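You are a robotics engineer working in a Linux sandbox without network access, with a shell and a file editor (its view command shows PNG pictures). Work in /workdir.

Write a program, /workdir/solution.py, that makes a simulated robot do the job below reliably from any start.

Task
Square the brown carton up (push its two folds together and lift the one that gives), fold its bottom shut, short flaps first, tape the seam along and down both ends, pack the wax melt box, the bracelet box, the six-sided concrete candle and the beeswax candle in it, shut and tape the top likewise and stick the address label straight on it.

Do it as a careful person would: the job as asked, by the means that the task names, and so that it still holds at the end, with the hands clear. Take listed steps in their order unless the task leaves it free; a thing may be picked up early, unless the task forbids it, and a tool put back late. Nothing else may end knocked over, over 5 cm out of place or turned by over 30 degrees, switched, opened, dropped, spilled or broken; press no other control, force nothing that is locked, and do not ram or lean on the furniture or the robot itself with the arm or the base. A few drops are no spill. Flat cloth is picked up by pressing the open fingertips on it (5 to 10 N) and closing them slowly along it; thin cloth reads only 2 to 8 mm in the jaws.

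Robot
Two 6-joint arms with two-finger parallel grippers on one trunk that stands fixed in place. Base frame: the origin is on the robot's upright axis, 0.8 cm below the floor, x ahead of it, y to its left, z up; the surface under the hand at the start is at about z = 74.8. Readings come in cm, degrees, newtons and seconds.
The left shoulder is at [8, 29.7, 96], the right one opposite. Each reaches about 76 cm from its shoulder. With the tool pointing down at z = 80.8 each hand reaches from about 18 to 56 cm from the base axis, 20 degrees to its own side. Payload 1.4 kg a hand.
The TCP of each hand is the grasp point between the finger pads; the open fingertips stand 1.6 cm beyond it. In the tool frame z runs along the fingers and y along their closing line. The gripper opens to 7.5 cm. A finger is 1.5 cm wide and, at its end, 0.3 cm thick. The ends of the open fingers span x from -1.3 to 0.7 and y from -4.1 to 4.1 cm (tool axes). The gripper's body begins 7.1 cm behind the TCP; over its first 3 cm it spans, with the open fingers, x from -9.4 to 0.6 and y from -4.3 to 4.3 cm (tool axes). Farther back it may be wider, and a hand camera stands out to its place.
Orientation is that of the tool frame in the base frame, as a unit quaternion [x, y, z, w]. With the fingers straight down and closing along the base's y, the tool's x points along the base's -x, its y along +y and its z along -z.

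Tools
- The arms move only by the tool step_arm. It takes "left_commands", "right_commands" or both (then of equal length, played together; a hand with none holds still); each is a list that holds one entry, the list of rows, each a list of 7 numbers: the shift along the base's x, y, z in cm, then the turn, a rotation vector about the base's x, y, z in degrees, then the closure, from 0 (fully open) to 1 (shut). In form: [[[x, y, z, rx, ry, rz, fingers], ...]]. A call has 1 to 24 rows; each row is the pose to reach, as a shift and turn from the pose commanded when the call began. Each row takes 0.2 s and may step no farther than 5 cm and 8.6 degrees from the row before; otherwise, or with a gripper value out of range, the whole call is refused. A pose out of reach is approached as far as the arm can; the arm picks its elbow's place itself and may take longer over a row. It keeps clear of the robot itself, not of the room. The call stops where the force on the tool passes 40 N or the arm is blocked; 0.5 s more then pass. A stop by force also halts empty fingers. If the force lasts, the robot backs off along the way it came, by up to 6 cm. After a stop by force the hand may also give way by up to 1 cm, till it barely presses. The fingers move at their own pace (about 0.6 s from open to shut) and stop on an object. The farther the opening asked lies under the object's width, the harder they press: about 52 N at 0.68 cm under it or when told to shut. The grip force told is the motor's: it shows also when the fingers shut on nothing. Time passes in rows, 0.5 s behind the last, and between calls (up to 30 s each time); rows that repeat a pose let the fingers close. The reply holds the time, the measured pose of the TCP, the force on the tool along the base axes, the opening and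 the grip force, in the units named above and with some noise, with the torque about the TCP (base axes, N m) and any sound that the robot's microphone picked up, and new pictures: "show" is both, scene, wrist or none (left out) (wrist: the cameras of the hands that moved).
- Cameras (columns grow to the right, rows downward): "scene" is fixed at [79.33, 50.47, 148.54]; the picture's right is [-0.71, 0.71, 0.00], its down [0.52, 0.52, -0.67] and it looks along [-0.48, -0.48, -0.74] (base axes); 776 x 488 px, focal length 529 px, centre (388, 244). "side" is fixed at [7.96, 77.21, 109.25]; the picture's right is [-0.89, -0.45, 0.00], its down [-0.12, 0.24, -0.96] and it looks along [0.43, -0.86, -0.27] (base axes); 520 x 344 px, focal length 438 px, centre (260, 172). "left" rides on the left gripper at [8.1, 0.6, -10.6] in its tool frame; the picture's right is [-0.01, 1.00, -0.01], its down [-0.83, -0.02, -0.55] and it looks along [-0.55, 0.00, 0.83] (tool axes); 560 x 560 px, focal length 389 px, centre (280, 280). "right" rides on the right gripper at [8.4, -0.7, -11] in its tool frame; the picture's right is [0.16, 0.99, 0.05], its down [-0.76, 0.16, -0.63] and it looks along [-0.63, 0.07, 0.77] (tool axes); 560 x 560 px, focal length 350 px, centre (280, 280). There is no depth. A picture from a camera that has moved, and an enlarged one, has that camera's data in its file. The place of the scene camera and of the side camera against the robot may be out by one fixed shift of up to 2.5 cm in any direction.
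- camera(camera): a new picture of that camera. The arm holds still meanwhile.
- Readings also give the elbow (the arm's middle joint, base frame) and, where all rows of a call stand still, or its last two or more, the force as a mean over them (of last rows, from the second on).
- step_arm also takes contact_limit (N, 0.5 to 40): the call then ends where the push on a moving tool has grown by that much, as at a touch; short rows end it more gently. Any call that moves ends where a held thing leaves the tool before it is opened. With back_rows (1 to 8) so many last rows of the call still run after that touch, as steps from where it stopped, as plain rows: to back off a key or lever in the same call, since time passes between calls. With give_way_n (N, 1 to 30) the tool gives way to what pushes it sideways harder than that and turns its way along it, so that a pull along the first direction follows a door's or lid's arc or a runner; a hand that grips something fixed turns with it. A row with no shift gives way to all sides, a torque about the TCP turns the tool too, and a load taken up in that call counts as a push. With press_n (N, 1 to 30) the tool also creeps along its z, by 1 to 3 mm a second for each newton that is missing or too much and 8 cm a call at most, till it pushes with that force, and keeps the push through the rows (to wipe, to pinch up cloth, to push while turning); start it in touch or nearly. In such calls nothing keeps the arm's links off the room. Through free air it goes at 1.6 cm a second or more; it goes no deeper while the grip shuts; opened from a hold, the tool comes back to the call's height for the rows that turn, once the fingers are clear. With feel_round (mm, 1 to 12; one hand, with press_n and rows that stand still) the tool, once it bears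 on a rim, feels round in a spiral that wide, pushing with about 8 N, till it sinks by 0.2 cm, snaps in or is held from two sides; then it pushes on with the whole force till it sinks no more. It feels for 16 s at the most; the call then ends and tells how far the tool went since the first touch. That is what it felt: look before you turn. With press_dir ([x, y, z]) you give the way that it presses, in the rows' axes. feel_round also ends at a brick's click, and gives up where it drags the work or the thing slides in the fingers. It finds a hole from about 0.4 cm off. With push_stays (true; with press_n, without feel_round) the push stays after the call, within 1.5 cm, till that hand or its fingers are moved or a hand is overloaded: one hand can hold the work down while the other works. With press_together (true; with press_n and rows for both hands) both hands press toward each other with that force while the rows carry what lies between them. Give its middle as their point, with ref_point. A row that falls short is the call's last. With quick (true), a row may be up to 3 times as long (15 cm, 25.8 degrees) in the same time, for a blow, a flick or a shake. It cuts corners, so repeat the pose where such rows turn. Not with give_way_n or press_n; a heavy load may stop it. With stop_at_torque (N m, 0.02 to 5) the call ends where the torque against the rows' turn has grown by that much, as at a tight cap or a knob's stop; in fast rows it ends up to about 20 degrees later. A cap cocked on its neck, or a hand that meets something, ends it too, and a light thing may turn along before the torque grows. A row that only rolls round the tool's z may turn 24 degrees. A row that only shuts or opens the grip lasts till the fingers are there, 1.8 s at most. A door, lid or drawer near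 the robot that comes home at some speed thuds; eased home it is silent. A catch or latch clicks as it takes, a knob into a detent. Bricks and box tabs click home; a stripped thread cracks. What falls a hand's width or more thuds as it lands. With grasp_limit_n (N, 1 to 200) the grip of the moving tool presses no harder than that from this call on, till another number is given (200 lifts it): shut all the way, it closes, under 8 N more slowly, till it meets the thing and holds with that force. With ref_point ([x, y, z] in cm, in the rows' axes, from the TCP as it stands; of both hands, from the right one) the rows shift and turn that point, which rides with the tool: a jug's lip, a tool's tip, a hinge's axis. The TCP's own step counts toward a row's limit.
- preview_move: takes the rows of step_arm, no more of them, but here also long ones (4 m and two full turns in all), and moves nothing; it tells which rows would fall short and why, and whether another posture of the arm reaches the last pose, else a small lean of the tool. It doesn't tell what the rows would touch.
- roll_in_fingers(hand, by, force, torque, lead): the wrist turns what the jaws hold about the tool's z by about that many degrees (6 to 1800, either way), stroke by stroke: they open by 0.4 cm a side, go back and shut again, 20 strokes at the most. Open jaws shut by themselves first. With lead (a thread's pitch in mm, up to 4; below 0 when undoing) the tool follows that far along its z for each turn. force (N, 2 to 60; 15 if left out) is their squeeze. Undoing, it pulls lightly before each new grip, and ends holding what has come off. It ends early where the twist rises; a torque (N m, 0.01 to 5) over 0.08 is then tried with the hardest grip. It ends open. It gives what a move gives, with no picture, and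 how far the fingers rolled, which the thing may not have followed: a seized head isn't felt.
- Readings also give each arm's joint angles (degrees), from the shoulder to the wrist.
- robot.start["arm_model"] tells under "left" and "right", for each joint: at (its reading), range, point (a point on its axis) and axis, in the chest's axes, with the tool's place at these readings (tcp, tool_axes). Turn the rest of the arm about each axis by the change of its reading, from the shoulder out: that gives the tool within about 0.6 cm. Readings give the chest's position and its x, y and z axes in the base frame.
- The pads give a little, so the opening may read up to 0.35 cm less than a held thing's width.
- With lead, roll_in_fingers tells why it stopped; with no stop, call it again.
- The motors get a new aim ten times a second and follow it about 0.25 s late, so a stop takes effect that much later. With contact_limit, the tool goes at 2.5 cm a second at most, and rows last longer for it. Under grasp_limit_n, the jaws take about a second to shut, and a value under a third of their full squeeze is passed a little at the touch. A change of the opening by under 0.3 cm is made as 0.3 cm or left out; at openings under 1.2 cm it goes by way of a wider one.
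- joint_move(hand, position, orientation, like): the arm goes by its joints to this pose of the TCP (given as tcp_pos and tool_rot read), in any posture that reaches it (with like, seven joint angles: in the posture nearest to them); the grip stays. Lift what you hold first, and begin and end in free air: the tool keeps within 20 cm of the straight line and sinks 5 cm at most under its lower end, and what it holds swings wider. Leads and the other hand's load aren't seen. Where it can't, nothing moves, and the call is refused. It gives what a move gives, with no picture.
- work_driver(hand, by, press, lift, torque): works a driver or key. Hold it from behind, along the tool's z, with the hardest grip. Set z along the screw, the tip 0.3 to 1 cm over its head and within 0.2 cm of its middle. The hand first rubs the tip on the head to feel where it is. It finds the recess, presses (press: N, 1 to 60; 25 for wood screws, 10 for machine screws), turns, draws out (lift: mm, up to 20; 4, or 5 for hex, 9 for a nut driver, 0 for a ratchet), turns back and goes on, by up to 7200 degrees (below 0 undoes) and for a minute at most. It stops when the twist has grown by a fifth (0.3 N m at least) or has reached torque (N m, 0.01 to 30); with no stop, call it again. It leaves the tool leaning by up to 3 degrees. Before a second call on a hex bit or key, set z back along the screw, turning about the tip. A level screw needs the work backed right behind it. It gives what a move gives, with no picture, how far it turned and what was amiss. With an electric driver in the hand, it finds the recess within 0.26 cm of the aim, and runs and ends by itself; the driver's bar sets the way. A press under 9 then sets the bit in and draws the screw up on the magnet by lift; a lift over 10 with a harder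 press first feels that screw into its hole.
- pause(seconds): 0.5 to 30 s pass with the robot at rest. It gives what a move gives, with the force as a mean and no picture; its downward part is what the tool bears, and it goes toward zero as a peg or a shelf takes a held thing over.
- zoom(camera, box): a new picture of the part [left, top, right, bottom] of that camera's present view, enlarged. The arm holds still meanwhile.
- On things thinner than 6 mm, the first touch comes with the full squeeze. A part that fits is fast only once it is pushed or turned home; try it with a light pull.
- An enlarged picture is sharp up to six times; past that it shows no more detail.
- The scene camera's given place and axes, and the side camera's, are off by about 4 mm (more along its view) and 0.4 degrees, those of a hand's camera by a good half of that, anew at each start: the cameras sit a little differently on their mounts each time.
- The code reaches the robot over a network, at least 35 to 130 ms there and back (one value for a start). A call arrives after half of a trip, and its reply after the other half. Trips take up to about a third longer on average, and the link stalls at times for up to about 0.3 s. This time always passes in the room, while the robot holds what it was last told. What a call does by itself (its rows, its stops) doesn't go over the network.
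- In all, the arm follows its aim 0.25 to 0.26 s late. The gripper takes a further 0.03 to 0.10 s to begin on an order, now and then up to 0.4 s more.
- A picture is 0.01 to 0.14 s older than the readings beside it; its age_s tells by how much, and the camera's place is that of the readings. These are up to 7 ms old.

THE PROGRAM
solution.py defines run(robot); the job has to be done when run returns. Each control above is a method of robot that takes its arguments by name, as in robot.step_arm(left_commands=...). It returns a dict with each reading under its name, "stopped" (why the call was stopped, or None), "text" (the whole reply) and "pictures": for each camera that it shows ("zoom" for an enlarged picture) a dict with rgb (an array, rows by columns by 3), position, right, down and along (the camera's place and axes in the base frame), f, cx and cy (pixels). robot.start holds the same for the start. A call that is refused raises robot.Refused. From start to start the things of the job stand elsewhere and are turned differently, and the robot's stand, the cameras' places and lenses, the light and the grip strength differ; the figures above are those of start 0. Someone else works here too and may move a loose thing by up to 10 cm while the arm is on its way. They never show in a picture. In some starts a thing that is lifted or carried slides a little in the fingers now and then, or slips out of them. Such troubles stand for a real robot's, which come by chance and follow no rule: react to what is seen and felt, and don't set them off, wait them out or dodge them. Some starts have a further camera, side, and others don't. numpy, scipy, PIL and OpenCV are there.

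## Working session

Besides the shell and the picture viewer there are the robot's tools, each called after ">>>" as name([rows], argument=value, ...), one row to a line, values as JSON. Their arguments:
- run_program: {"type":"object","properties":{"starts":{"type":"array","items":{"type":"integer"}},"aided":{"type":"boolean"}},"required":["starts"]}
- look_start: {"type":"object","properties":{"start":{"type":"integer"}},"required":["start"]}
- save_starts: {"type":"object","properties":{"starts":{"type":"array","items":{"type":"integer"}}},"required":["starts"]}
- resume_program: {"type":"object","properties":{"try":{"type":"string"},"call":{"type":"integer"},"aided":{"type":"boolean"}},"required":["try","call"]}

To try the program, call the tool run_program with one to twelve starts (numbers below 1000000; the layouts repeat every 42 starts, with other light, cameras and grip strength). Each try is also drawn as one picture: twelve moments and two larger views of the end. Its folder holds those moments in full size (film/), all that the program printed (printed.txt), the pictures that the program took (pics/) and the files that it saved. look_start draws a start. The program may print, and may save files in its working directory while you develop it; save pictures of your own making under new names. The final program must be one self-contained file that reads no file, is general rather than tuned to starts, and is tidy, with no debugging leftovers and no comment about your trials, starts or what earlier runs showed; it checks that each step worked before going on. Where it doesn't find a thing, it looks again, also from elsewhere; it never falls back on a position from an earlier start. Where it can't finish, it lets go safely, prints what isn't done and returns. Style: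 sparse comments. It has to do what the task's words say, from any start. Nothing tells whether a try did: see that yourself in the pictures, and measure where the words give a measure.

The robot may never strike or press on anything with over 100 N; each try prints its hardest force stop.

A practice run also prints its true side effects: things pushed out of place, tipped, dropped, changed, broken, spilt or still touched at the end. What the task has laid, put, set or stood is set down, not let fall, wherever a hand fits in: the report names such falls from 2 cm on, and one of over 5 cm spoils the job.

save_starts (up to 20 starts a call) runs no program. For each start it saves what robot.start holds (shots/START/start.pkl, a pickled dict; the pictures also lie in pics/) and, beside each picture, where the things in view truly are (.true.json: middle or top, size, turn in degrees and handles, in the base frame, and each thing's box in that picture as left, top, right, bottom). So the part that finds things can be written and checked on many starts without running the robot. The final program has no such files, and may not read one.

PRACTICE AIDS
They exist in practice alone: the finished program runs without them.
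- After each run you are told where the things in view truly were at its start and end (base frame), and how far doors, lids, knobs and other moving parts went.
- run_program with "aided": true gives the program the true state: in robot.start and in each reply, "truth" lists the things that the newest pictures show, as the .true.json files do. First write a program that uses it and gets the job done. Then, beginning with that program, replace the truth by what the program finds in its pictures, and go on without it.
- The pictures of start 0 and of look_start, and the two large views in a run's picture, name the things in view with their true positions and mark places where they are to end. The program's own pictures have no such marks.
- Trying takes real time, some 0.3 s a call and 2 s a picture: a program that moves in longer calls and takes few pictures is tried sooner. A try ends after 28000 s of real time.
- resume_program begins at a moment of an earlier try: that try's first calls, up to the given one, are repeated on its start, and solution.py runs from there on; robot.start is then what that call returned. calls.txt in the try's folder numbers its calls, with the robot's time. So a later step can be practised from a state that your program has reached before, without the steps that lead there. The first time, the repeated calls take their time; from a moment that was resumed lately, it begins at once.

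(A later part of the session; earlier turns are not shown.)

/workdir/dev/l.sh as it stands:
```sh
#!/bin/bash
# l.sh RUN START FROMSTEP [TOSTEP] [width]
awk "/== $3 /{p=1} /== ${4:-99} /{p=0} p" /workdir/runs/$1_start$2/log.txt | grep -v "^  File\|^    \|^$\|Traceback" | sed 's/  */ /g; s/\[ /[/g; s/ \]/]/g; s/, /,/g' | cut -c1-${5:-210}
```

```bash
cd /workdir && cat src/h_tape.py
```

```text
# ---------------------------------------------------------------- taping and turning over

END = LONG / 2 + BOARD + ROLLER_RADIUS
# Roller along the seam and above the top, the gun's pitch, push outward and downward, the gun's yaw.
TAPE_START = ((END + 2.5, 3, 37), (END + 2.5, -1.2, 45, 0, 0, -8), (END + 1.8, -4.8, 55, 0, 0, -14))
TAPE_FAR_END = ((END + .5, -5, 58, -7, 0, -15), (END + .4, -3.2, 57, -7, 0, -13), (END + .3, -1.5, 55, -7, 0, -9))
TAPE_FAR_EDGE = ((END, .1, 52, -7, -1, -6), (END - .4, 1.1, 49, -6, 0, -3), (END - 1.8, 1.4, 46, -4.5, 3))
TAPE_TOP = tuple((x, ROLLER_RADIUS - .3, pitch, -pull, 6) for x, pitch, pull in (
    (8.6, 45, 3.5), (8.6, 45, 1), (5.5, 44, 4.5), (2, 43, 4.5), (-2, 40, 4.5), (-5.5, 35, 4.5), (-9, 31, 4.5), (-9, 31, 1)))
TAPE_NEAR_EDGE = ((-10.3, .9, 30, -3, 4), (-END, .6, 30, -2, 1), (-END - .1, -.4, 30))
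TAPE_NEAR_END = ((-END + .3, -.8, 30, 6, 1), (-END + .3, -2.6, 29, 7.5, 2), (-END + .3, -4.5, 28, 7.5, 3))
TAPE_CUT = ((-END + .6, -4.5, 40, 7.5, 2), (-END + .8, -4.5, 50, 7, 2), (-END + .4, -4.5, 58, 6, 3))
TAPE_OFF = ((-15.5, -5, 52),)
PIVOT = vec(-3.5, 0, 1.6 - TALL / 2)


def roller_in_hand(grasp):
    return PAD + (ROLLER - grasp.point) @ grasp.R


def roll_tape(grasp, top, stages):
    """Aims for the gun's roller on the lengthwise carton."""
    def aim(x, z, pitch, outward=0, down=0, yaw=0):
        G = spin(yaw) @ turn(pitch * Y) @ turn(90 * X)
        return Aim(vec(x, 0, top + z), G @ grasp.R, None, vec(outward, 0, -down), roller_in_hand(grasp))

    return [aim(*stage) for stage in stages]


class Taper(Folder):
    def taping_site(self, rim):
        sites = self.sites(np.arange(42, 54), np.arange(-7, 4), range(18, 40, 3))
        counter = span_short_flaps(rim, 0, 1.5, 0) if rim < TALL + 2 else back_wall(rim, 2.5)
        stages = TAPE_START + TAPE_NEAR_EDGE + TAPE_NEAR_END + TAPE_OFF
        aims = {self.left: [push_left_flap(rim, -2, .5), counter, push_left_flap(rim, 5.6, 0, 0, 25)],
                self.right: [pinch_right_flap(rim), push_right_flap(rim, .4, 4.8), hold_right_flap(rim, -4, 1),
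                             *roll_tape(grasp_on(self.gun, self.gun.tilt, 0), rim, stages)]}
        cost = norm((sites - vec(47, -2, self.level, 28)) / vec(10, 10, 1, 20), axis=1)
        return self.choose_site(sites, cost, .85 * FOOTPRINT, aims, [self.gun])

    def take_gun(self):
        gun, site = self.gun, self.carton.x
        self.stretches = []
        grasp, = self.pick(gun, lambda: [grasp_on(gun, gun.tilt, 0)])
        self.go(self.right, site, roll_tape(grasp, rim_height(site) + BOARD, TAPE_START)[0], .7)
        gun.grasp = self.in_hand(gun, grasp)

    def run_tape(self):
        """Up the far end, along the seam and down the near end, while the left hand holds the carton."""
        rig, gun, grasp, left, right = self.rig, self.gun, self.gun.grasp, self.left, self.right
        site, rim = self.carton.x, rim_height(self.carton.x)
        hold, track, S = partial(push_left_flap, rim + .1), site[:4].copy(), spin(site[3])

        def roller():
            return (right.point(roller_in_hand(grasp)) - site[:3]) @ S

        def depth():
            return rim + BOARD - roller()[2]

        def roll(stages, face=ZERO, speed=.6, veer=ZERO):
            """Keeps to the seam, and takes the face that the roller presses on to be where it is felt."""
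            rig.heard = ''
            for aim in roll_tape(grasp, rim + BOARD, stages):
                track[:3] += S @ veer
                self.play(track, {right: [aim]}, speed, swing=3)
                off = roller() - aim.point
                shift = (track - site[:4])[:3] @ S * (1 - face) + .8 * off * face - .6 * off * Y
                track[:3] = site[:3] + S @ np.clip(shift, (-4, -1.3, -1.2), 1.2)
                log('roller', *roller_state(self, grasp), shift.round(1))
            return rig.heard

        def note(heard, in_place=True):
            self.stretches.append(in_place and 'rip' in heard and 'snap' not in heard)
            log('stretch', self.stretches, heard)

        roll(TAPE_START, speed=1)
        self.play(self.seat, {left: [hold(-2.4, -.5, 14 if rim < TALL + 2 else 18, ahead=2, roll=28)]})
        low_enough = depth() > 2.5
        note(roll(TAPE_FAR_END, X), low_enough)
        roll(TAPE_FAR_EDGE, veer=-.5 * Y)
        roll(TAPE_TOP[:2], Z)
        self.play(self.seat, {left: [hold(-2.4, .6, 2, roll=28), hold(-1, 1.5, roll=28)]}, 1.5)
        self.play(site, {left: [hold(5.6, 1.5, 0, 60, -1), hold(5.6, 0, 12, 60, -1)]}, 1.5)
        note(roll(TAPE_TOP[2:5], Z, veer=.15 * Y) + roll(TAPE_TOP[5:], Z, veer=.4 * Y))
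        self.play(site, {left: [hold(5.6, 1.5, 0, 60, -1), hold(5.6, 1.5, 0, 25, 0), hold(5.6, -.3, 15, 25, 0)]})
        on_top = depth()
        roll(TAPE_NEAR_EDGE[:2])
        for _ in range(4):
            if depth() < on_top + .8:
                roll(TAPE_NEAR_EDGE[1:2], veer=-X)
        roll(TAPE_NEAR_EDGE[2:])
        heard = roll(TAPE_NEAR_END, X)
        note(heard.partition('snap')[0], depth() > 4)
        roll(TAPE_CUT)
        roll(TAPE_OFF, speed=1.5)
        self.play(site, {left: [hold(5.6, 2, 0, 25, 0), hold(13, 6, 0, 25, 0)]}, 2)
        self.put(gun, gun.x[:4], grasp)

    def tape_has_run(self):
        return sum(self.stretches) == 3

    def seam_is_covered(self):
        carton, self.taped = self.carton, True
        carton.x[LEFT_FLAP:FAR_FLAP + 1] = 90
        top = rim_height(carton.x) + BOARD
        strip = partial(upright, [cuboid(-LONG / 2 - BOARD, LONG / 2 + BOARD, -2.4, 2.4, top, top + .01)])
        with suppress(Failed):
            views = self.watch(*self.rig.arms)
            found = fit(strip, carton.x[:4], (1, 1, 0, 3), views)
            log('strip', found.evidence, (found.x[:3] - carton.x[:3]) @ spin(carton.x[3]), found.x[3] - carton.x[3])
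            if found.evidence > .35 and norm(found.x[:3] - carton.x[:3]) < 1.8:
                return True
        self.taped = False
        return False

    def tape(self):
        if not self.tape_has_run():
            self.run_tape()
        if not self.tape_has_run():
            raise Failed('the tape did not run off in one piece')
        if not self.seam_is_covered():
            raise Failed('the tape does not cover the seam')

    def prepare_to_tape_again(self):
        if not (self.stretches and self.seam_is_covered()):
            self.watch(*self.rig.arms)
            self.fold_long_flaps()
        elif self.tape_has_run():
            return
        else:
            self.seat = self.carton.x
            self.go(self.left, self.seat, push_left_flap(rim_height(self.seat), -2.4, 2, roll=28))
        self.take_gun()

    def put_gun_back(self):
        """As near to where it lay at first as the carton allows."""
        def distance(sites):
            return norm(wrap(sites - self.gun_home) / vec(3, 3, 1, 20), axis=-1)

        self.rig.stand_by(self.left)
        if distance(self.gun.x[:4]) > 1:
            sites = self.gun_home + np.stack(grid(range(-12, 13), range(-20, 5), [0], range(-30, 31, 10)), -1)
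            room = self.room_for(self.gun, sites, dots(self.neighbours(self.gun)) * (X + Y))
            self.shift(self.gun, sites, np.sqrt(distance(sites)) + 3 * lack(room, 1.5))
        self.rig.stand_by(self.right)

    def side_grip(self, arm, stages):
        """The closed fingers against a long wall. Only their very ends have grip, so they lean but little."""
        azimuth, dip, roll = grid(range(-44, 45, 4), range(0, 25, 4), range(0, 360, 20))
        z = toward(azimuth - 90 * arm.side) * cos(dip)[:, None] - np.outer(sin(dip), Z)
        R = frame(z, np.cross(z, Z)) @ spin(roll)

        def aims(R):
            return [seen_from_base(site, Aim(vec(x, arm.side * (SHORT / 2 + BOARD + out), height),
                                             R @ spin(twist - arm.side * pitch), 1, -arm.side * push * Y))
                    for site, x, height, twist, pitch, out, push in stages]

        lean = norm(arm.side * R[:, 1, :2] + (.05, 0), axis=1)
        best, flaw = self.rig.choose({arm: postures(arm, np.zeros(4), aims(R))}, 15 * np.maximum(lean, .12) ** 2, 2,
                                     opening=0, shape=self.obstacles(self.carton), alone=True)
        log('side', flaw, azimuth[best], dip[best], arm.side * R[best, 1], margin(postures(arm, np.zeros(4), aims(R[best]))).min().round())
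        return aims(R[best])

    def carry_by_walls(self, place, legs):
        """Between both hands' fingertips, through legs of stages: site, place along it, height, twist and pitch."""
        carton, arms, squeeze = self.carton, self.rig.arms, (8, 11, 6, 13)[self.rig.attempt]
        first, last = (carton.x[:4].copy(), place[0], place[2], 0, legs[0][0][-1]), legs[-1][-1]
        legs = [[(*first, 1.5, 0), (*first, 0, 0), (*first, 0, squeeze)],
                *([(*stage, 0, squeeze) for stage in leg] for leg in legs), [(*last, 0, 0), (*last, 3.5, 0)]]
        paths, slacks = {arm: self.side_grip(arm, sum(legs, [(*first, 3.5, 0)])) for arm in arms}, []
        for arm in arms:
            self.go(arm, np.zeros(4), paths[arm].pop(0))

        def snug(aim):
            return aim._replace(point=aim.point + aim.force / squeeze * sum(slacks[:1]) / 2)

        for leg in legs:
            if slacks and slacks[-1] > slacks[0] + .8:
                raise Failed('the carton has slipped from the fingertips')
            self.play(np.zeros(4), {arm: [snug(path.pop(0)) for _ in leg] for arm, path in paths.items()}, .7, rest=3)
            slacks.append(SHORT + 2 * BOARD - norm(self.left.point() - self.right.point()))
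            log('slack', slacks[-1].round(2))
        carton.x[:4] = last[0]

    def swing_over(self):
        """Lifts the carton near its open end; twisting the hands against each other lets it swing round."""
        carton, goal = self.carton, vec(43, 0, self.level, 4)
        if carton.x[4] < 0:
            raise Failed('the carton has rolled the wrong way')
        goal[0] += max(0, 1.5 - self.inset(upright([FOOTPRINT], goal)[0]).min())
        if norm((carton.x[:4] - goal) / vec(5, 4, 9, 7)) > 1:
            middle = tumbled(ZERO, carton.x[4])
            self.carry_by_walls(middle, [[(site, 0, middle[2], 0, 0) for site in np.linspace(carton.x[:4], goal, 4)[1:]]])
        self.carry_by_walls(tumbled(PIVOT, carton.x[4]), [
            [(goal, PIVOT[0], 20, twist, -12) for twist in (0, *(10, -10) * 4, 0)],
            [(goal, *place, 0, 20) for place in ((-8.5, 19.5), (-8.5, 18), (-4, 16.8), (1, 15.3))],
            [(goal, *place, 0, 20) for place in ((4, 13), (4.5, 8.9))]])
        carton.x[4] = 180

    def watch_tumbling(self):
        self.watch_angle(0, self.carton.x[4:], (-90, 0, 90, 180))

    def turn_over(self):
        carton = self.carton
        if carton.model is standing_carton:
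            carton.model, carton.x, self.taped = tumbling_carton, np.r_[carton.x[:4], 0], False
        if carton.x[4] != 180:
            self.swing_over()
            self.watch_tumbling()
        if carton.x[4] != 180:
            raise Failed('the carton does not swing over')
        carton.model, carton.x = standing_carton, np.r_[carton.x[:4], 90, 0, 0, 0, 0, 90]
```

```bash
cd /workdir && cat src/f_goods.py
```

```text
# ---------------------------------------------------------------- handling

PAD = vec(-.3, 0, 1)
HOPELESS = 14
Aim = namedtuple('Aim', 'point R grip force by', defaults=(None, ZERO, TIP))


def closure(opening):
    return float(np.clip(1 - opening / 7.5, 0, 1))


def seen_from_base(site, aim):
    """An aim that is given at a site (x, y, z and yaw), or at many sites."""
    S = spin(site[..., 3])
    return aim._replace(point=site[..., :3] + dot(S, aim.point[..., None, :]), R=S @ aim.R, force=S @ aim.force)


def postures(arm, sites, aims):
    aims = [seen_from_base(sites, aim) for aim in aims]
    return np.stack([arm.joints(aim.point, aim.R, aim.by) for aim in aims], -2)


def above(aim, height, back=0.):
    return aim._replace(point=aim.point + height * Z - back * aim.R[..., 2], force=ZERO)


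def grasp_on(item, tilt, roll, cant=0., along=0.):
    cant, along = (vec(value)[..., None] * toward(roll) for value in (cant, along))
    return Aim(item.hold + along, turn(cant) @ leaning(tilt, roll, roll), by=PAD)


def one_of(aims, index):
    return aims._replace(point=aims.point[index], R=aims.R[index])


def rolled(grasp, angle):
    return grasp._replace(point=grasp.point @ turn(-angle * X), R=turn(angle * X) @ grasp.R)


def dots(shape):
    """Points round the solids' ends."""
    return np.vstack([np.linspace(solid, np.roll(solid, 1, 1), 5).reshape(-1, 3) for solid in shape])


class Handler(Bench):
    """Picks things up and sets them down."""

    def orders(self, arm, site, aims):
        orders = [arm.to(*seen_from_base(site, aim)) for aim in aims]
        self.rig.make_way(arm, orders)
        return orders

    def go(self, arm, site, aim, pace=1.):
        self.rig.travel(arm, *self.orders(arm, site, [aim]), pace)

    def play(self, site, paths, speed=1., **options):
        self.rig.move({arm: self.orders(arm, site, aims) for arm, aims in paths.items()}, speed, **options)

    def settle(self, arm, site, aim, tolerance=.2):
        """Makes up for the arm's lag, and returns the site as it then has to be ordered."""
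        wanted, site = seen_from_base(site, aim).point, site[:4].copy()
        for _ in range(3):
            lag = wanted - arm.point(aim.by)
            if norm(lag) < tolerance:
                break
            site[:3] += .8 * np.clip(lag, -1, 1)
            self.play(site, {arm: [aim]})
        return site

    def short_of(self, arm, site, aim):
        return (arm.point(aim.by) - seen_from_base(site, aim).point)[2]

    def take(self, arm, thing, widths, force, weight=0.):
        opened = arm.order.grip
        self.rig.grip(arm, 1, force)
        if not widths[0] < arm.width < widths[1]:
            self.rig.grip(arm, opened)
            raise Failed(f'the {thing.name} is not in the fingers')
        arm.carry(thing.shape, weight)
        thing.held = arm

    def release(self, thing, site, opening):
        arm, thing.held, thing.upset = thing.held, None, False
        thing.x[:4] = site[:4]
        arm.let_go()
        self.rig.grip(arm, closure(opening))

    def arm_for(self, item):
        return self.left if item.side > 0 else self.right

    def still_there(self, item, view):
        before = item.x
        return self.recognise(item, [view]) and norm((item.x - before)[:2]) < 1

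    def pick(self, item, plan):
        """Lifts the item by the grasp that the plan returns first; the plan returns nothing if it has moved things."""
        arm, planned = self.arm_for(item), None
        for _ in range(8):
            views = self.find(arm, item)
            hidden = planned is not None and norm(item.x[:2] - planned[:2]) < .7
            chosen, planned = plan(), item.x
            if chosen is None:
                planned = None
                continue
            grasp = chosen[0]
            self.go(arm, item.x, above(grasp, 5.5)._replace(grip=closure(max(item.span + 2, 5))))
            views.append(self.rig.view(arm))
            if not (hidden or self.still_there(item, views[-1])):
                continue
            self.recognise(item, views)
            site = item.x
            self.play(site, {arm: [above(grasp, 3.5), grasp]}, contact_limit=22)
            log('down', self.short_of(arm, site, grasp))
            deep_enough = self.short_of(arm, site, grasp) < .8 + .2 * min(self.rig.attempt, 2)
            if deep_enough and (hidden or self.still_there(item, self.rig.view(arm))):
                item.x, item.grasp = site, grasp
                self.take(arm, item, item.span + vec(-.7, .6), item.squeeze, item.weight)
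            self.play(site, {arm: [above(grasp, 6)]}, 1.5)
            if item.held:
                return chosen
        raise Failed(f'the {item.name} could not be picked up')

    def in_hand(self, item, grasp):
        """The grasp as the hand's camera shows it, since things slide in the fingers."""
        arm = item.held
        views = [self.rig.view(arm)] + ([self.rig.scene(arm.point(), 20)] if item is self.gun else [])
        R = arm.pose()[1] @ grasp.R.T
        origin = arm.point(PAD) - R @ grasp.point
        sliding = frame(Z, grasp.R[:, 1])

        def model(x):
            return placed(item.held_parts, *(R @ part for part in slid(x)))

        def slid(x):
            S = turn(sliding @ x[3:])
            return origin @ R + sliding @ x[:3] + grasp.point - S @ grasp.point, S

        guesses = [vec(0, 0, 0, 0, pitch, 0) for pitch in item.pivots]
        found = best_fit(model, guesses, item.play, views, window=.6, slack=item.slack)
        log('inhand', item.name, round(found.evidence, 2), found.x.round(1), miss(item, np.r_[R @ slid(found.x)[0], 0, 0, 0, item.x[6]]))
        if found.evidence < (.33 if item is self.gun else .4):
            return grasp
        shift, S = slid(found.x)
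        return grasp._replace(point=(grasp.point + origin @ R - shift) @ S, R=S.T @ grasp.R)

    def put(self, item, site, grasp):
        arm = item.held
        self.go(arm, site, above(grasp, 5), .7)
        grasp = self.in_hand(item, grasp)
        self.play(site, {arm: [above(grasp, .1)]})
        self.release(item, site, max(item.span + 2, 5))
        self.play(site, {arm: [above(grasp, 5.5)]}, 2)

    def room_for(self, item, sites, zone):
        """The gap between the item, at each of the sites, and those points of the zone that are low enough."""
        low = zone[zone[:, 2] < self.level + item.height + 1, :2]
        centres = seen_from_base(sites[..., None, :], Aim(item.discs, np.eye(3))).point[..., :2]
        return (KDTree(low).query(centres)[0] - item.discs[:, 2]).min(-1)

    def awkward(self, item, sites):
        """How hard it is to take the item from the sites in the grasp that the work with it needs."""
        roll = np.arange(0, 360, max(item.period, 60))
        flaws = lack(margin(postures(self.arm_for(item), sites, [grasp_on(item, item.tilt, r) for r in roll])), 15)
        return np.minimum(flaws.min(-1), 12) + np.minimum(flaws, 3).mean(-1) / 5

    def card_behind(self, item):
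        """The instruction card's room, cut back as far as the item shows it to be free."""
        ahead = toward(self.table[3])
        return placed(self.fixed[1:], max(0, ((corners(item.shape) - self.table[:3]) @ ahead).max() - 41) * ahead, np.eye(3))

    def neighbours(self, item):
        return self.screens(item, self.carton) if self.carton.model is lying_carton else self.screens(item)

    def grasp_flaws(self, item, sites, grasps, others):
        """How far each grasp lacks reach or room, with the item at each of the sites."""
        arm = self.arm_for(item)
        q = postures(arm, sites[..., None, :], [grasps, above(grasps, 6)])
        return lack(margin(q).min(-1), 10) + lack(self.rig.gap(arm, q, 7, others).min(-1), 1)

    def plan_shift(self, item, sites, price, lying=0):
        """A grasp, the grasp as it sets the item down (upright if it can), and its pose at the best of the sites."""
        arm, others, box = self.arm_for(item), self.neighbours(item), item.period == 180
        centres = seen_from_base(sites[:, None], Aim(item.discs, np.eye(3))).point
        price = (price + 2 * lack(self.room_for(item, sites, dots(others) * (X + Y)), 5)
                 + 4 * lack((self.inset(centres) - item.discs[:, 2]).min(1), 2))
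        handy = np.argsort(price + self.rig.random.uniform(0, .8, len(price)))[:400]
        roll, tilt, cant, along = grid(range(0, 360, item.period), range(max(-20, item.tilt - 33), 56, 5),
                                       (-10, 0, 10) if box else [0], (0, -item.length / 4) if box else [0])
        if item.x[5]:
            roll, tilt, cant, along = grid((-90, 90), range(-135, 136, 5), [0], [0])
            others += self.fixed[:1]
        up = rolled(grasp_on(item, tilt, roll, cant, along), item.x[5])
        cost = ((tilt - item.tilt + lying * sin(roll)) / 50) ** 2 + abs(cant) / 10 - along / 3
        easy = np.argsort(cost + self.grasp_flaws(item, item.x, up, others))[:12]
        k, g = (values.astype(int) for values in grid(handy, easy))
        down = rolled(grasp_on(item, tilt[g], roll[g], 0, along[g]), lying)
        q = np.concatenate([postures(arm, item.x, [up, above(up, 6)])[g], postures(arm, sites[k], [down, above(down, 5.5)])], 1)
        cost = cost[g] + price[k] + norm(q[:, 0] - q[:, 2], axis=1) / 300
        best, flaw = self.rig.choose({arm: q}, cost, 1, opening=7, shape=others + self.card_behind(item))
        log('shift', item.name, sites[k[best]], 'flaw %.1f price %.1f' % (flaw, price[k[best]]), margin(q[best]).round(), tilt[g[best]], cant[g[best]], along[g[best]])
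        if flaw > 2.5 and item.x[5] > lying:
            radial = abs(sin(sites[:, 3] - heading(sites[:, :3] - shoulder(1))))
            return self.plan_shift(item, sites + vec(0, 0, item.width / 2, 0), price + 3 * radial, 90)
        if flaw > 2.5 and item is not self.gun and not lying and (self.clear_lane(item) or self.coax(item, up)):
            return None
        if flaw > HOPELESS:
            raise Failed(f'the {item.name} is out of reach')
        return one_of(up, g[best]), one_of(down, best), np.r_[sites[k[best]], 0, lying, item.x[6]]

    def shift(self, item, sites, price):
        _, item.grasp, item.x = self.pick(item, lambda: self.plan_shift(item, sites, price))
        self.put(item, item.x, item.grasp)

    def set_aside(self, item, zone):
        """Moves the item to a handy place outside the zone."""
        sites = np.stack(grid(range(22, 68, 2), item.side * np.arange(10, 70, 2), [self.level + item.foot], range(0, 360, 15)), -1)
        self.shift(item, sites, 2 * lack(self.room_for(item, sites, zone), 3) + self.awkward(item, sites) / 2)

    def work_zone(self):
        points = np.stack(grid(range(28, 65), range(-20, 19), [self.level]), -1)
        return points[norm(points - self.on_table(46, -1), 3, axis=1) < 18]

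    def restage(self, good, *zones):
        good.restaged = True
        self.set_aside(good, np.vstack([self.work_zone(), dots(self.carton.shape) * (X + Y), *zones]))

    def clear_lane(self, good):
        """Moves one of the goods that lie beside this one or between it and the arm, if there is any."""
        inward = unit(shoulder(1) - good.x[:3])
        lane = np.vstack([(dots(good.shape) + step * inward) * (X + Y) for step in (0, 4, 8)])
        for other in self.goods:
            if other is not good and other.packed is None and not other.restaged and self.room_for(other, other.x, lane) < 1.5:
                self.restage(other, lane)
                return True
        return False

    def coax(self, good, grasps):
        """Draws a good with a fingertip to where one of the grasps does better, if there is such a way."""
        arm, others, box = self.left, self.neighbours(good), good.period == 180
        way, offset = grid(range(90, 450, np.clip(good.period, 30, 90)), (-.3, 0, .3) if box else [0])
        size = vec(good.length if box else good.width, good.width, 0)
        touch = (toward(way) / 2 + offset[:, None] * toward(way + 90)) * size + 1.3 * Z
        after = good.x[:4] + np.c_[-3.5 * toward(way + good.x[3]), 10 * dot(touch, toward(way + 90))]
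        flaws = np.sqrt(self.grasp_flaws(good, np.vstack([good.x[:4], after]), grasps, others).min(1))
        gain = flaws[0] - flaws[1:] - lack(self.room_for(good, after, dots(others)) + 1, 1.5) - lack(self.inset(after[:, :3]), 3)
        k, out, tilt, direction, roll = grid(range(len(way)), (1.2, 3.2), (0, 15, 30, 40, 50, 58),
                                             range(-60, 61, 20), range(-112, 113, 28))
        k, direction = k.astype(int), direction + heading(good.x[:3] - shoulder(1)) - good.x[3]
        R, outward = leaning(tilt, direction, direction + roll), toward(way[k])
        aims = [Aim(touch[k] + outward * vec(far)[..., None] + up * Z, R, 1)
                for far, up in ((out, good.height + .7), (out, 0), (-2.5, 0), (-1.5, good.height + 2))]
        cost = (tilt / 60) ** 2 + (roll / 120) ** 2 - out / 2 - 2 * gain[k]
        best, flaw = self.rig.choose({arm: postures(arm, good.x, aims)}, cost, 1, opening=0,
                                     shape=others + self.fixed[:1] + self.card_behind(good))
        log('coax', flaw, way[k[best]], offset[k[best]], out[best], tilt[best], direction[best] + good.x[3], roll[best], 'gain', gain[k[best]].round(1), flaws[0].round(1))
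        if flaw > 5 or gain[k[best]] < 0:
            return False
        aims = [one_of(aim, best) for aim in aims]
        self.go(arm, good.x, aims[0])
        self.play(good.x, {arm: aims[1:]}, .7)
        return True
```

```bash
cd /workdir && cat src/e_survey.py src/y_run.py
```

```text
# ---------------------------------------------------------------- finding things

TABLE_LEVEL = 74.5
SURE = .5
GOODS = (('wax melt box', box_parts, (8.62, 5.27, 2.64), 180),
         ('bracelet box', box_parts, (7.61, 5.58, 3.04), 180),
         ('concrete candle', hex_parts, (5.77, 5., 4.31), 60),
         ('beeswax candle', pillar_parts, (4.21, 4.21, 7.6), 15))


class Thing:
    """A model, its parameters as last seen, how far they may be off, and the turns to try in a search."""

    held, grasp, packed, upset = None, None, None, False

    def __init__(self, name, model, x, spread, yaws):
        self.name, self.model, self.x, self.spread, self.yaws = name, model, vec(x), vec(spread), yaws

    def guesses(self, reach, views, count):
        return search(self.model, self.x, reach, self.yaws, views, self.spread[0], count)

    def see(self, x, views):
        self.x = x

    @property
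    def shape(self):
        return self.model(self.x)

    @property
    def middle(self):
        points = corners(self.shape)
        return (points.min(0) + points.max(0)) / 2


class Carton(Thing):
    def __init__(self, x):
        super().__init__('carton', lying_carton, x, (1.5, 1.5, 0, 5, 0), range(-30, 31, 6))

    def site_of(self, slot):
        return np.concatenate([self.x[:3] + slot[..., :3] @ spin(self.x[3]).T, self.x[3] + slot[..., 3:]], -1)

    def slot_of(self, site):
        return np.r_[(site[:3] - self.x[:3]) @ spin(self.x[3]), site[3:4] - self.x[3]]

    def holds(self, point):
        return bool((abs(self.slot_of(point)[:2]) < (LONG / 2, SHORT / 2)).all())


class Good(Thing):
    """One of the things to pack. Like the gun, it is gripped across its y axis; discs cover it from above."""

    side, squeeze, weight, tilt, foot = 1, 14, 0., -5, 0.
    pivots, play, slack = (0, -12, 12), (.6, .15, .6, 1, 5, 1), .3

    def __init__(self, name, parts, size, period, level):
        super().__init__(name, partial(rigid, parts(*size)), (0, 0, level, 0, 0, 0, 1),
                         (1, 1, 0, 8, 0, 0, .04), range(0, period, 15))
        self.nominal, self.period, self.restaged = vec(size), period, False

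    length = property(lambda self: self.nominal[0] * self.x[6])
    width = property(lambda self: self.nominal[1] * self.x[6])
    height = property(lambda self: self.nominal[2] * self.x[6])
    span = property(lambda self: self.length if self.x[5] else self.width)
    hold = property(lambda self: (.75 * self.height - .3) * Z)
    held_parts = property(lambda self: self.model(np.r_[np.zeros(5), self.x[5:]]))

    def guesses(self, reach, views, count):
        """A candle that has been upset may lie on its side."""
        if not self.upset or self.period == 180:
            return super().guesses(reach, views, count)
        topple = vec(0, 0, self.width / 2, 0, 0, 90, 0)
        standing = self.x - self.x[5] / 90 * topple
        return (search(self.model, standing, reach, self.yaws, views, 1, count)
                + search(self.model, standing + topple, reach, range(0, 360, 15), views, 1, 2 * count))

    def see(self, x, views):
        ways = [x, x + np.r_[self.height * attitude(x)[:, 2], 180, 0, 0, 0]] if x[5] and self.period == 60 else [x]
        self.x = max(ways, key=lambda x: evidence(self.model(x)[-1:], views, self.model(x)[:-1], .5))

    @property
    def discs(self):
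        if self.period < 180:
            return vec([(0, 0, self.length / 2)])
        return vec([(end * self.length / 4, 0, .62 * self.width) for end in (-1, 1)])


class Gun(Thing):
    side, squeeze, weight, tilt, foot = -1, 200, 4., 43, 2.9
    pivots, play, slack = (0, 6, 12), (.3, .3, .2, .5, 2, 2), .6
    held_parts = [*GUN_PARTS[:-1], SIDE_PLATE, HANDLE_END]
    period, span, height, hold = 360, 2., 5.7, vec(-5.1, -1.9, -1.2)
    discs = vec((-14, -1.9, 2), (-10, -1.9, 2.5), (-5, -1.9, 2.5), (3.7, .9, 5.4), (9, -3, 3), (13.5, -4, 2.5))

    def __init__(self, level):
        super().__init__('tape gun', partial(rigid, GUN_PARTS), (0, 0, level + self.foot, 0, 0, 0, 1),
                         (1.5, 1.5, 0, 6, 0, 0, 0), range(-108, 109, 12))


class Bench:
    """What stands where, as the cameras tell it."""

    def __init__(self, robot):
        self.rig = Rig(robot, self.obstacles)
        self.left, self.right = self.rig.arms
        self.level, self.things = TABLE_LEVEL, []
        self.fixed = [cuboid(14, 120, -90, 90, 60, TABLE_LEVEL + 11), cuboid(62, 120, -50, 50, 60, TABLE_LEVEL + 30)]

    def obstacles(self, *but):
        return self.fixed + self.screens(*but)

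    def screens(self, *but):
        return [solid for thing in self.things if not thing.held and thing not in but for solid in thing.shape]

    def on_table(self, x, y):
        return vec(x, y, self.level)

    def survey(self):
        rig, views, overviews = self.rig, [], []
        for arm in rig.arms:
            rig.stand_by(rig.other(arm))
            postures = []
            for distance in (44, 38, 34, 32, 32, 32):
                views.append(rig.look(arm, self.on_table(45, 0), distance, 55, None, postures))
                postures.append(arm.q)
            for x, y in ((52, 24), (42, 48)):
                overviews.append(rig.look(arm, self.on_table(x, y * arm.side), 42, 65))
        rig.stand_by(self.right)
        views.append(rig.scene(self.on_table(47, 0), 26))
        overviews += [rig.scene(self.on_table(47, y), radius) for y, radius in ((34, 28), (-36, 28), (0, 70))]
        self.find_carton(views)
        for view in overviews:
            view.put(view.locate())
        self.find_table([views[0], views[6], *overviews[1::2], overviews[-1]])
        self.gun, self.goods = Gun(self.level), [Good(*good, self.level) for good in GOODS]
        self.feeder = Thing('label', feeder_shape, (0, 0, self.level + 7.5, 0), (1.5, 1.5, .2, 6), range(-96, 97, 12))
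        self.find_all(self.right, [self.gun, self.feeder], [*overviews[2:4], overviews[5]], views)
        self.find_all(self.left, self.goods, [views[0], *overviews[:2], overviews[4]], views[1:])
        self.fixed, self.gun_home = furniture_shape(self.table), self.gun.x[:4].copy()

    def find_table(self, views):
        guesses = search(table_shape, (*self.on_table(26, 0), 0), vec(14, 28), range(-12, 13, 2), views, 2, 8)
        found = best_fit(table_shape, guesses, (3, 3, 0, 3), views, window=2)
        log('table', found.evidence, found.x)
        if found.evidence < .4:
            raise Failed('the table was not found')
        self.table = found.x

    def inset(self, points):
        """How far the points lie inside the free part of the table."""
        local = (points - self.table[:3]) @ spin(self.table[3])
        return np.minimum(22.5 - abs(local[..., 0] - 22.5), TABLE_WIDTH / 2 - abs(local[..., 1]))

    def table_half(self, arm):
        """The middle and the half sizes of the free part on the arm's side."""
        middle = self.on_table(0, 29 * arm.side)
        middle[0] = 22 - (middle - self.table[:3]) @ toward(self.table[3])
        return middle[:2], vec(28, 38)

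    def find_all(self, arm, things, views, further=(), areas=()):
        """Searches the areas and then the arm's half of the table, each time looking from elsewhere."""
        missing = list(things)
        for attempt, (middle, reach) in enumerate([*areas, *[self.table_half(arm)] * 4]):
            if attempt:
                spots = middle + reach * self.rig.random.normal(np.stack(grid((-.45, .45), (-.45, .45)), -1), .1)
                views, further = [self.rig.look(arm, self.on_table(*spot), 36) for spot in spots], views
            found, screens = [], self.screens(*missing)
            for thing in missing:
                thing.x, thing.upset = np.r_[middle, thing.x[2:]], thing.upset or attempt > 1
                for x in thing.guesses(reach, views, 7):
                    best = sorted([*views, *further], key=lambda view: -len(view.support(thing.model(x))))[:5]
                    found.append((fit(thing.model, x, thing.spread, best, thing.spread[0], screens), thing))
            for result, thing in sorted(found, key=lambda item: -item[0].evidence):
                if thing in missing and self.accept(arm, thing, result, views):
                    missing.remove(thing)
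                    self.things += [thing] * (thing not in self.things)
            if not missing:
                return
        raise Failed(f'the {missing[0].name} was not found')

    def accept(self, arm, thing, found, views):
        """Takes the find for the thing; a doubtful one has to stand a second look."""
        if found.evidence < SURE or not self.plausible(thing, found, views):
            return False
        log(thing.name, round(found.evidence, 2), found.x, miss(thing, found.x))
        before = thing.x
        thing.see(found.x, views)
        if found.evidence > SURE + .08 or self.recognise(thing, [self.rig.look(arm, thing.middle)]):
            return True
        thing.x = before
        return False

    def plausible(self, thing, found, views):
        """On the table, not where another thing is seen as well, nor in the carton unless it was put there."""
        middle, carton = corners(thing.model(found.x)[:1]).mean(0), self.carton
        if self.inset(middle) < -5:
            return False
        if thing is not carton and carton.model is standing_carton and carton.holds(middle) != (thing.packed is not None):
            return False
        rivals = [other for other in self.things if other not in (thing, carton) and clearance(middle[None], 0, other.shape) < .5]
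        return all(fit(other.model, other.x, other.spread, views).evidence < found.evidence - .15 for other in rivals)

    def recognise(self, thing, views, reach=0):
        """Updates the thing's place if the views show it there or within reach."""
        guesses = [thing.x, *thing.guesses(reach, views, 3)] if reach else [thing.x]
        spread = thing.spread * (np.arange(len(thing.x)) < 5)
        found = best_fit(thing.model, guesses, spread, views, screens=self.screens(thing))
        log('see', thing.name, round(found.evidence, 2), found.x, miss(thing, found.x))
        if found.evidence < SURE - .05 or not self.plausible(thing, found, views):
            return False
        thing.see(found.x, views)
        return True

    def find(self, arm, thing, distance=28.):
        """Looks at the thing anew, since it may have been moved."""
        views = [self.rig.look(arm, thing.middle, distance), self.rig.scene(thing.middle, 24)]
        if not self.recognise(thing, views, 13):
            self.find_all(arm, [thing], views, areas=[(thing.x[:2], vec(21, 21))] * 3)
        return views[:1]

    def find_carton(self, views):
        """Finds the flat carton, which also serves as the pattern for calibrating arms and cameras."""
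        def sight(view, guesses, window):
            return best_fit(lying_carton, guesses, (3, 3, 1, 5, 0), [view], window=window, slack=12)

        guess, best = vec(*self.on_table(45, 5), -90, FLAT), Fit(0, None, None)
        for view in views[::6] + views[1::3]:
            found = sight(view, search(lying_carton, guess, (21, 28), range(-88, 90, 8), [view], 2, 3), 2)
            best = max(best, found, key=lambda found: found.evidence)
            if best.evidence > .55:
                break
        *by_hand, scene = views
        sightings = [sight(view, search(lying_carton, best.x, 7, (-6, 0, 6), [view], 1.5, 2), 1.5) for view in by_hand]
        x = self.calibrate(best.x, views, sightings)
        reverse = x + vec(*SHORT * toward(x[3]), 180, 0)
        if evidence(lying_carton(reverse), by_hand) > evidence(lying_carton(x), by_hand) + .02:
            x = reverse
        around = x + np.stack(grid((-2.5, 0, 2.5), (-2.5, 0, 2.5), [0], [0], [0]), -1)
        sightings = [*(sight(view, [x], .7) for view in by_hand), sight(scene, around, 1.5)]
        log('rev', evidence(lying_carton(reverse), by_hand), evidence(lying_carton(x), by_hand), vec([s.evidence for s in sightings]))
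        x = self.calibrate(x, views, sightings)
        self.level = x[2]
        self.carton = Carton(x)
        self.things = [self.carton]

    def calibrate(self, guess, views, sightings):
        """Sets the errors of arms and cameras under which the sightings agree, and returns what they show."""
        rig = self.rig

        def marks(x, place):
            points = upright([vec([-10, -12, 0], [-10, 12, 0], [25, 12, 0], [25, -12, 0], [7, 0, 15])], x)[0]
            return (points - place[0]) @ place[1]

        def residuals(state):
            for arm, error in zip(rig.arms, state[:36].reshape(2, -1) * ARM_ERROR):
                arm.assume(error)
            rig.scene_error = state[36:42] * SCENE_ERROR
            x[:4] = guess[:4] + 10 * state[42:]
            misses = vec([(marks(x, view.locate()) - points).ravel() for view, points in seen]) / .35
            size = dot(misses, misses)[:, None] / 40 + 1e-9
            return np.r_[state, (misses * np.sqrt(np.log1p(size) / size)).ravel()]

        seen = [(view, marks(found.x, found.places[0])) for view, found in zip(views, sightings) if found.evidence > .35]
        if len(seen) < 8:
            raise Failed('the carton was not found')
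        x = guess.copy()
        r = residuals(least_squares(residuals, np.zeros(46), ftol=1e-3).x)
        log('calibrated', x, len(seen), norm(r[:42]), norm(r[46:].reshape(-1, 15), axis=1).round(1))
        if norm(r[:42]) > 8:
            raise Failed('the views of the carton do not agree')
        for view in views:
            view.put(view.locate())
        return x


# ---------------------------------------------------------------- the job

ATTEMPTS = 6


class Job(Packer):
    STEPS = (('survey', 'finding the things'),
             ('make_room', 'making room for the carton'),
             ('square', 'squaring the carton'),
             ('stand', 'standing it bottom up'),
             ('fold_short_flaps', 'folding the short bottom flaps'),
             ('fold_long_flaps', 'folding the long bottom flaps'),
             ('take_gun', 'taking the tape gun'),
             ('tape', 'taping the bottom'),
             ('turn_over', 'turning the carton over'),
             ('open_top', 'opening its top'),
             ('pack', 'packing the goods'),
             ('fold_top_short_flaps', 'folding the short top flaps'),
             ('fold_long_flaps', 'folding the long top flaps'),
             ('take_gun', 'taking the tape gun again'),
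             ('tape', 'taping the top'),
             ('label', 'sticking the label on'),
             ('smooth_label', 'smoothing the label down'),
             ('put_gun_back', 'putting the tape gun back'))

    def withdraw(self, arm):
        p, R = arm.pose()
        back, up, ahead, aside = grid((0, 3, 6), (3, 6, 9, 12), (-3, 0, 3), (-3, 0, 3, 6, 9))
        shifts = np.c_[ahead, aside * arm.side, up] - np.outer(back, R[:, 2])
        q = arm.joints(p + shifts[:, None] * vec(.5, 1)[:, None], R, ZERO)
        cost = norm(shifts - 7 * Z + 3 * R[:, 2], axis=1) / 5 + 4 * lack(self.rig.other(arm).distance(*arm.balls(q)).min(1), 10)
        best, _ = self.rig.choose({arm: q}, cost)
        self.rig.move({arm: [arm.to(p + fraction * shifts[best], R, by=ZERO) for fraction in (0, .5, 1)]}, 1.5)

    def note_slip(self, thing):
        arm, carton = thing.held, self.carton
        carried = arm.point(arm.load.mean(0)) - corners(thing.shape).mean(0)
        self.release(thing, thing.x[:4] + np.r_[carried[:2], 0, 0], 4)
        thing.upset = True
        if thing in self.goods and carton.model is standing_carton and carton.holds(thing.middle):
            thing.packed = carton.slot_of(thing.x)

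    def back_off(self, *arms):
        """Frees the hands after a mishap."""
        for thing in self.things:
            if thing.held and (thing is self.carton or thing.held.width < thing.span - 1):
                self.note_slip(thing)
        for arm in sorted(arms, key=lambda arm: -arm.point()[2]):
            if self.rig.gap(arm, arm.q) < 2.5:
                with suppress(Failed):
                    self.withdraw(arm)
        for thing in self.things:
            if thing.held:
                self.put(thing, thing.x, thing.grasp)

    def recover(self, step):
        if step == 'take_gun':
            return self.back_off(self.right)
        self.back_off(*self.rig.arms)
        if step in ('survey', 'make_room', 'put_gun_back'):
            return
        if self.carton.model is lying_carton:
            self.watch_tube()
        elif self.carton.model is tumbling_carton:
            self.watch_tumbling()
        elif step == 'tape':
            self.prepare_to_tape_again()
        else:
            self.watch(*self.rig.arms)

    def do(self, step):
        self.rig.body_margin = 0
        for attempt in range(ATTEMPTS):
            self.rig.attempt = min(attempt, 3)
            try:
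                if attempt:
                    self.recover(step)
                return getattr(self, step)()
            except self.rig.troubles as trouble:
                log('!!TROUBLE', trouble)
                if attempt == ATTEMPTS - 1:
                    raise

    def give_up(self):
        for action in (partial(self.back_off, *self.rig.arms), *(partial(self.rig.stand_by, arm) for arm in self.rig.arms)):
            try:
                action()
            except self.rig.troubles as trouble:
                print('The hands may not be clear:', trouble)


def run(robot):
    job = Job(robot)
    for done, (step, _) in enumerate(job.STEPS):
        try:
            job.do(step)
        except job.rig.troubles as trouble:
            job.give_up()
            print(f'Stopped because {trouble}. Not done:', ', '.join(words for _, words in job.STEPS[done:]))
            return
    print('The carton is packed, taped and labelled.')
```

```bash
cd /workdir && dev/l.sh 092 156 6 8 200 | head -75
```

```text
221 462s == 6 take_gun
222 465s look:850 R[39.1 -47.4 88.8] F[0 -1 2] w0.00 m12 C[43.4,4.1,87.5] y-148 t90 w90/90 B96,97,91,90 T-,-,-,2 
224 465s see tape gun 0.7 [48.2 -44.15 77.69 315. 0. 0. 1.] ERR[-0.1 0.1 0.2] -1
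225 469s pick:1234 R[43.1 -41.9 81.3] F[0 -1 3] w4.99 m20 C[43.4,4.1,87.5] y-148 t90 w90/90 B96,97,91,90 T-,-,-,2 
226 469s see tape gun 0.64 [48.54 -43.99 77.69 315.11 0. 0. 1.] ERR[0.2 0.2 0.2] -1
226 469s see tape gun 0.67 [48.46 -44.07 77.69 314.9 0. 0. 1.] ERR[0.2 0.1 0.2] -1
227 472s pick:1240 R[43.5 -42. 75.9] F[-1 0 3] w4.99 m18 C[43.4,4.1,87.5] y-148 t90 w90/90 B96,97,91,90 T-,-,-,2 
227 472s down 0.07998598474793539
228 472s see tape gun 0.36 [48.42 -44.05 77.69 315.94 0. 0. 1.] ERR[0.1 0.2 0.2] -0
229 474s pick:1246 R[43.9 -41.9 81.7] F[0 0 -5] w4.99 m21 C[43.4,4.1,87.5] y-148 t90 w90/90 B96,97,91,90 T-,-,-,2 
230 477s look:850 R[40.6 -42.7 87.4] F[-2 2 -2] w4.99 m23 C[43.4,4.1,87.5] y-148 t90 w90/90 B96,97,91,90 T-,-,-,2 
232 477s see tape gun 0.68 [48.37 -44.23 77.69 315.38 0. 0. 1.] ERR[0.1 -0. 0.2] -1
233 480s pick:1234 R[43.4 -41.9 81.3] F[0 0 4] w4.99 m20 C[43.4,4.1,87.5] y-148 t90 w90/90 B96,97,91,90 T-,-,-,2 
234 480s see tape gun 0.63 [48.64 -44.17 77.69 315.14 0. 0. 1.] ERR[0.3 0. 0.2] -1
235 483s pick:1240 R[43.7 -42. 75.9] F[-1 0 4] w4.99 m18 C[43.4,4.1,87.5] y-148 t90 w90/90 B96,97,91,90 T-,-,-,2 
235 483s down 0.05407763446582692
236 484s take:1203 R[43.7 -42. 75.8] F[-3 -1 4] w2.18 m18 C[43.4,4.1,87.5] y-148 t90 w90/90 B96,97,91,90 T-,-,-,2 
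237 486s pick:1246 R[44.2 -42.1 82.1] F[4 -2 -8] w2.15 m21 C[43.4,4.1,87.5] y-148 t90 w90/90 B96,97,91,90 T-,-,-,2 
239 494s take_gun:1905 R[47.6 -0.7 110.] F[-11 -2 -8] w2.15 m24 C[43.4,4.2,87.5] y-148 t90 w90/90 B96,97,91,90 T-,-,-,2 
241 494s inhand tape gun 0.18 [-0.1 -0.1 -0.1 -0. 13.7 -0.3] ERR[2.2 -1.5 -0.4] -35
242 496s == 7 tape
243 497s roll:1925 R[47.6 -0.7 110.1] F[-12 -2 -8] w2.15 m25 C[43.4,4.2,87.5] y-148 t90 w90/90 B96,97,91,90 T-,-,-,2 
243 497s roller [14.7 -0.8 3.1] 36 true [13.3 3.5 3.4] 36 3 90 f [2 2 -1] [0. 0.5 0.]
244 499s roll:1925 R[48.4 2.4 108.2] F[0 0 -2] w2.15 m29 C[43.4,4.2,87.5] y-148 t90 w90/90 B96,97,91,90 T-,-,-,2 
244 499s roller [14.7 0.4 -0.5] 44 true [14.1 4.3 0.] 43 -2 92 f [2 1 -2] [-0. 0.2 0.]
245 500s roll:1925 R[50.6 3.9 106.5] F[-12 -4 -8] w2.15 m21 C[43.4,4.2,87.5] y-148 t90 w90/90 B96,97,91,90 T-,-,-,2 
245 500s roller [14.4 -0.1 -3.8] 53 true [14.3 3.6 -3.1] 53 -7 93 f [2 1 -3] [-0. 0.3 0.]
246 502s run_tape:1937 L[47. -5.8 91.9] F[-3 0 30] w0.00 m24 C[43.3,4.2,87.5] y-148 t90 w90/90 B96,97,91,89 T-,-,-,1 
247 503s roll:1925 R[50. 3.6 106.1] F[2 1 -4] w2.15 m16 C[43.3,4.2,87.5] y-148 t90 w90/90 B96,97,91,89 T-,-,-,1 
247 503s roller [11.5 0.3 -5.2] 60 true [12.3 3.6 -4.] 58 -7 94 f [-3 2 -3] [-0.8 0.1 0.]
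248 505s roll:1925 R[49.7 2.6 107.] F[7 6 -8] w2.15 m20 C[43.3,4.2,87.5] y-148 t90 w90/90 B96,97,91,89 T-,-,-,1 
248 505s roller [11.2 -0.7 -4.1] 58 true [12.3 3.3 -3.1] 56 -7 93 f [-7 1 2] [-1. 0.5 0.]
249 507s roll:1925 R[48.9 2. 108.9] F[-4 2 -10] w2.15 m20 C[43.3,4.2,87.5] y-148 t90 w90/90 B96,97,91,89 T-,-,-,1 
249 507s roller [11.4 -0.8 -1.8] 55 true [11.9 3.3 -0.7] 53 -5 92 f [-6 3 -1] [-0.8 1. 0.]
249 507s stretch [False] 
250 508s roll:1925 R[46.4 1.3 110.8] F[2 1 -2] w2.15 m18 gap2.9 C[43.3,4.2,87.5] y-148 t90 w90/90 B96,97,91,89 T-,-,-,1 
250 508s roller [8.9 2.2 -0.2] 57 true [8.9 5.6 1.1] 54 7 97 f [-3 0 -1] [-0.8 -0.8 0.]
251 510s roll:1925 R[46.5 -1.7 110.8] F[-11 0 -8] w2.15 m12 gap2.0 C[43.3,4.2,87.5] y-148 t90 w90/90 B96,97,91,89 T-,-,-,1 
251 510s roller [7.7 -0.7 -0.1] 56 true [7.4 3.1 1.] 54 6 96 f [1 2 -3] [-0.8 -0.9 0.]
252 512s roll:1925 R[45.1 -3.3 110.1] F[3 1 0] w2.15 m13 gap0.9 C[43.3,4.2,87.5] y-148 t90 w90/90 B96,97,91,89 T-,-,-,1 
252 512s roller [7. -0.7 -0.1] 52 true [6.5 3.2 1.1] 50 10 96 f [-2 0 -2] [-0.8 -1. 0.]
253 513s roll:1925 R[43.6 -3.8 109.5] F[9 2 5] w2.15 m18 gap-0.4 C[43.3,4.2,87.5] y-148 t90 w90/90 B96,97,91,89 T-,-,-,1 
253 513s roller [6.2 -0.3 -0.3] 49 true [5.7 3.6 1.] 47 9 96 f [-3 -1 -4] [-0.8 -0.8 -1.]
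254 514s roll:1925 R[43.6 -3.6 109.] F[6 0 6] w2.15 m24 gap-0.4 C[43.3,4.2,87.5] y-148 t90 w90/90 B96,97,91,89 T-,-,-,1 
254 514s roller [7. 0.1 -0.3] 47 true [6.5 3.9 1.1] 44 10 96 f [0 -2 -6] [-0.8 -0.9 -1.]
255 517s run_tape:1942 L[46.4 -5.1 94.7] F[6 -10 -2] w0.00 m24 gap-0.3 C[43.1,4.5,87.5] y-149 t90 w90/90 B92,92,84,81 T-,-,-,-0 
257 522s move:689 L[43.5 1.2 93.] F[-1 0 18] w0.00 m27 gap2.8 C[41.4,14.8,87.5] y-170 t90 w90/90 B91,92,60,88 T-,-0,-,-3 
257 522s run_tape:1943 L[43.5 1.2 93.] F[-1 0 18] w0.00 m27 gap2.8 C[41.4,14.8,87.5] y-170 t90 w90/90 B91,92,60,88 T-,-0,-,-3 thud
258 524s roll:1925 R[40.3 -6.3 106.1] F[7 1 2] w0.00 m23 gap2.3 C[41.4,14.8,87.5] y-170 t90 w90/90 B91,92,60,88 T-,-0,-,-3 
258 524s roller [-0.3 -1.9 -4.8] 57 true [6.6 -3.2 1.4] 44 35 98 f [1 2 -2] [-0.8 0.4 -4.5]
259 526s roll:1925 R[36.2 -7.1 105.6] F[6 0 2] w0.00 m28 gap1.3 C[41.4,14.8,87.5] y-170 t90 w90/90 B91,92,60,88 T-,-0,-,-3 
259 526s roller [-4.3 -0.5 -5.4] 57 true [6.6 -3.2 1.4] 44 35 98 f [1 2 -2] [-0.8 0.8 -5.]
260 528s roll:1925 R[32.2 -9.2 104.9] F[6 -1 1] w0.00 m27 gap2.3 C[41.4,14.8,87.5] y-170 t90 w90/90 B91,92,60,88 T-,-0,-,-3 
260 528s roller [-7.9 -0.4 -5.6] 54 true [6.6 -3.2 1.4] 44 35 98 f [1 3 -1] [-0.8 1.3 -5.2]
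261 531s roll:1925 R[27.9 -11.1 103.8] F[4 0 1] w0.00 m24 C[41.4,14.8,87.5] y-170 t90 w90/90 B91,92,60,88 T-,-0,-,-3 
261 531s roller [-11.1 0.1 -5.8] 49 true [6.6 -3.2 1.4] 44 35 98 f [4 4 -4] [-0.8 1.5 -5.4]
262 533s roll:1925 R[24.4 -13.4 102.9] F[4 0 1] w0.00 m20 C[41.4,14.8,87.5] y-170 t90 w90/90 B91,92,60,88 T-,-0,-,-3 
262 533s roller [-13.8 -0.2 -5.7] 44 true [6.6 -3.2 1.4] 44 35 98 f [3 5 -4] [-0.8 1.7 -5.3]
263 534s roll:1925 R[24.7 -13.4 103.] F[-4 2 -1] w0.00 m20 C[41.4,14.8,87.5] y-170 t90 w90/90 B91,92,60,88 T-,-0,-,-3 
263 534s roller [-12.8 -0.6 -5.] 41 true [6.6 -3.2 1.4] 44 35 98 f [3 4 -4] [-0.8 1.9 -4.7]
263 534s stretch [False,False] 
264 539s run_tape:1945 L[44.3 1.6 92.4] F[-2 0 22] w0.00 m30 C[40.7,17.3,88.5] y-167 t93 w90/90 B91,92,54,54 T1,-,-,-0 
265 540s roll:1925 R[23.8 -14.3 103.4] F[3 -1 2] w0.00 m18 C[40.7,17.2,88.5] y-167 t94 w90/90 B91,92,54,54 T1,-,-,-0 
265 540s roller [-13.4 -0.6 -4.1] 38 true [6.2 -6. 0.4] 44 32 98 f [-1 4 -1] [-0.8 1.6 -1.2]
266 541s roll:1925 R[22.6 -15.1 104.] F[3 -1 1] w0.00 m15 C[40.7,17.2,88.6] y-167 t94 w90/90 B91,92,54,54 T1,-,-,-0 
266 541s roller [-13.6 -0.4 -2.3] 33 true [6.2 -6. 0.3] 44 32 98 f [2 6 -2] [-0.8 1.4 -1.2]
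267 542s roll:1925 R[21.7 -15.6 104.1] F[4 -1 1] w0.00 m11 C[40.7,17.2,88.6] y-167 t94 w90/90 B91,92,54,54 T1,-,-,-0 
267 542s roller [-14.6 -0.4 -2.2] 33 true [6.2 -6. 0.3] 44 32 98 f [0 5 -1] [-1.8 1.4 -1.2]
268 544s roll:1925 R[20.9 -16.1 104.1] F[2 1 2] w0.00 m5 C[40.7,17.2,88.6] y-167 t94 w90/90 B91,92,54,54 T1,-,-,-0 
268 544s roller [-15.5 -0.2 -2.2] 33 true [6.2 -6. 0.3] 44 32 98 f [0 5 0] [-2.8 1.3 -1.2]
269 545s roll:1925 R[20. -16.5 104.3] F[2 0 2] w0.00 m-1 C[40.7,17.2,88.6] y-167 t94 w90/90 B91,92,54,54 T1,-,-,-0 
269 545s roller [-16.4 -0.2 -1.9] 33 true [6.2 -6. 0.3] 44 32 98 f [1 7 -2] [-3.8 1.3 -1.2]
270 546s roll:1925 R[19.2 -16.4 104.5] F[0 -2 -3] w0.00 m-1 C[40.7,17.2,88.6] y-167 t94 w90/90 B91,92,54,54 T1,-,-,-0 
270 546s roller [-17.3 -0.2 -1.8] 34 true [6.2 -6. 0.3] 44 32 98 f [1 6 -2] [-4.8 1.3 -1.2]
271 548s roll:1925 R[20.1 -16.8 103.6] F[1 1 2] w0.00 m1 C[40.7,17.2,88.6] y-167 t94 w90/90 B91,92,54,54 T1,-,-,-0 
```

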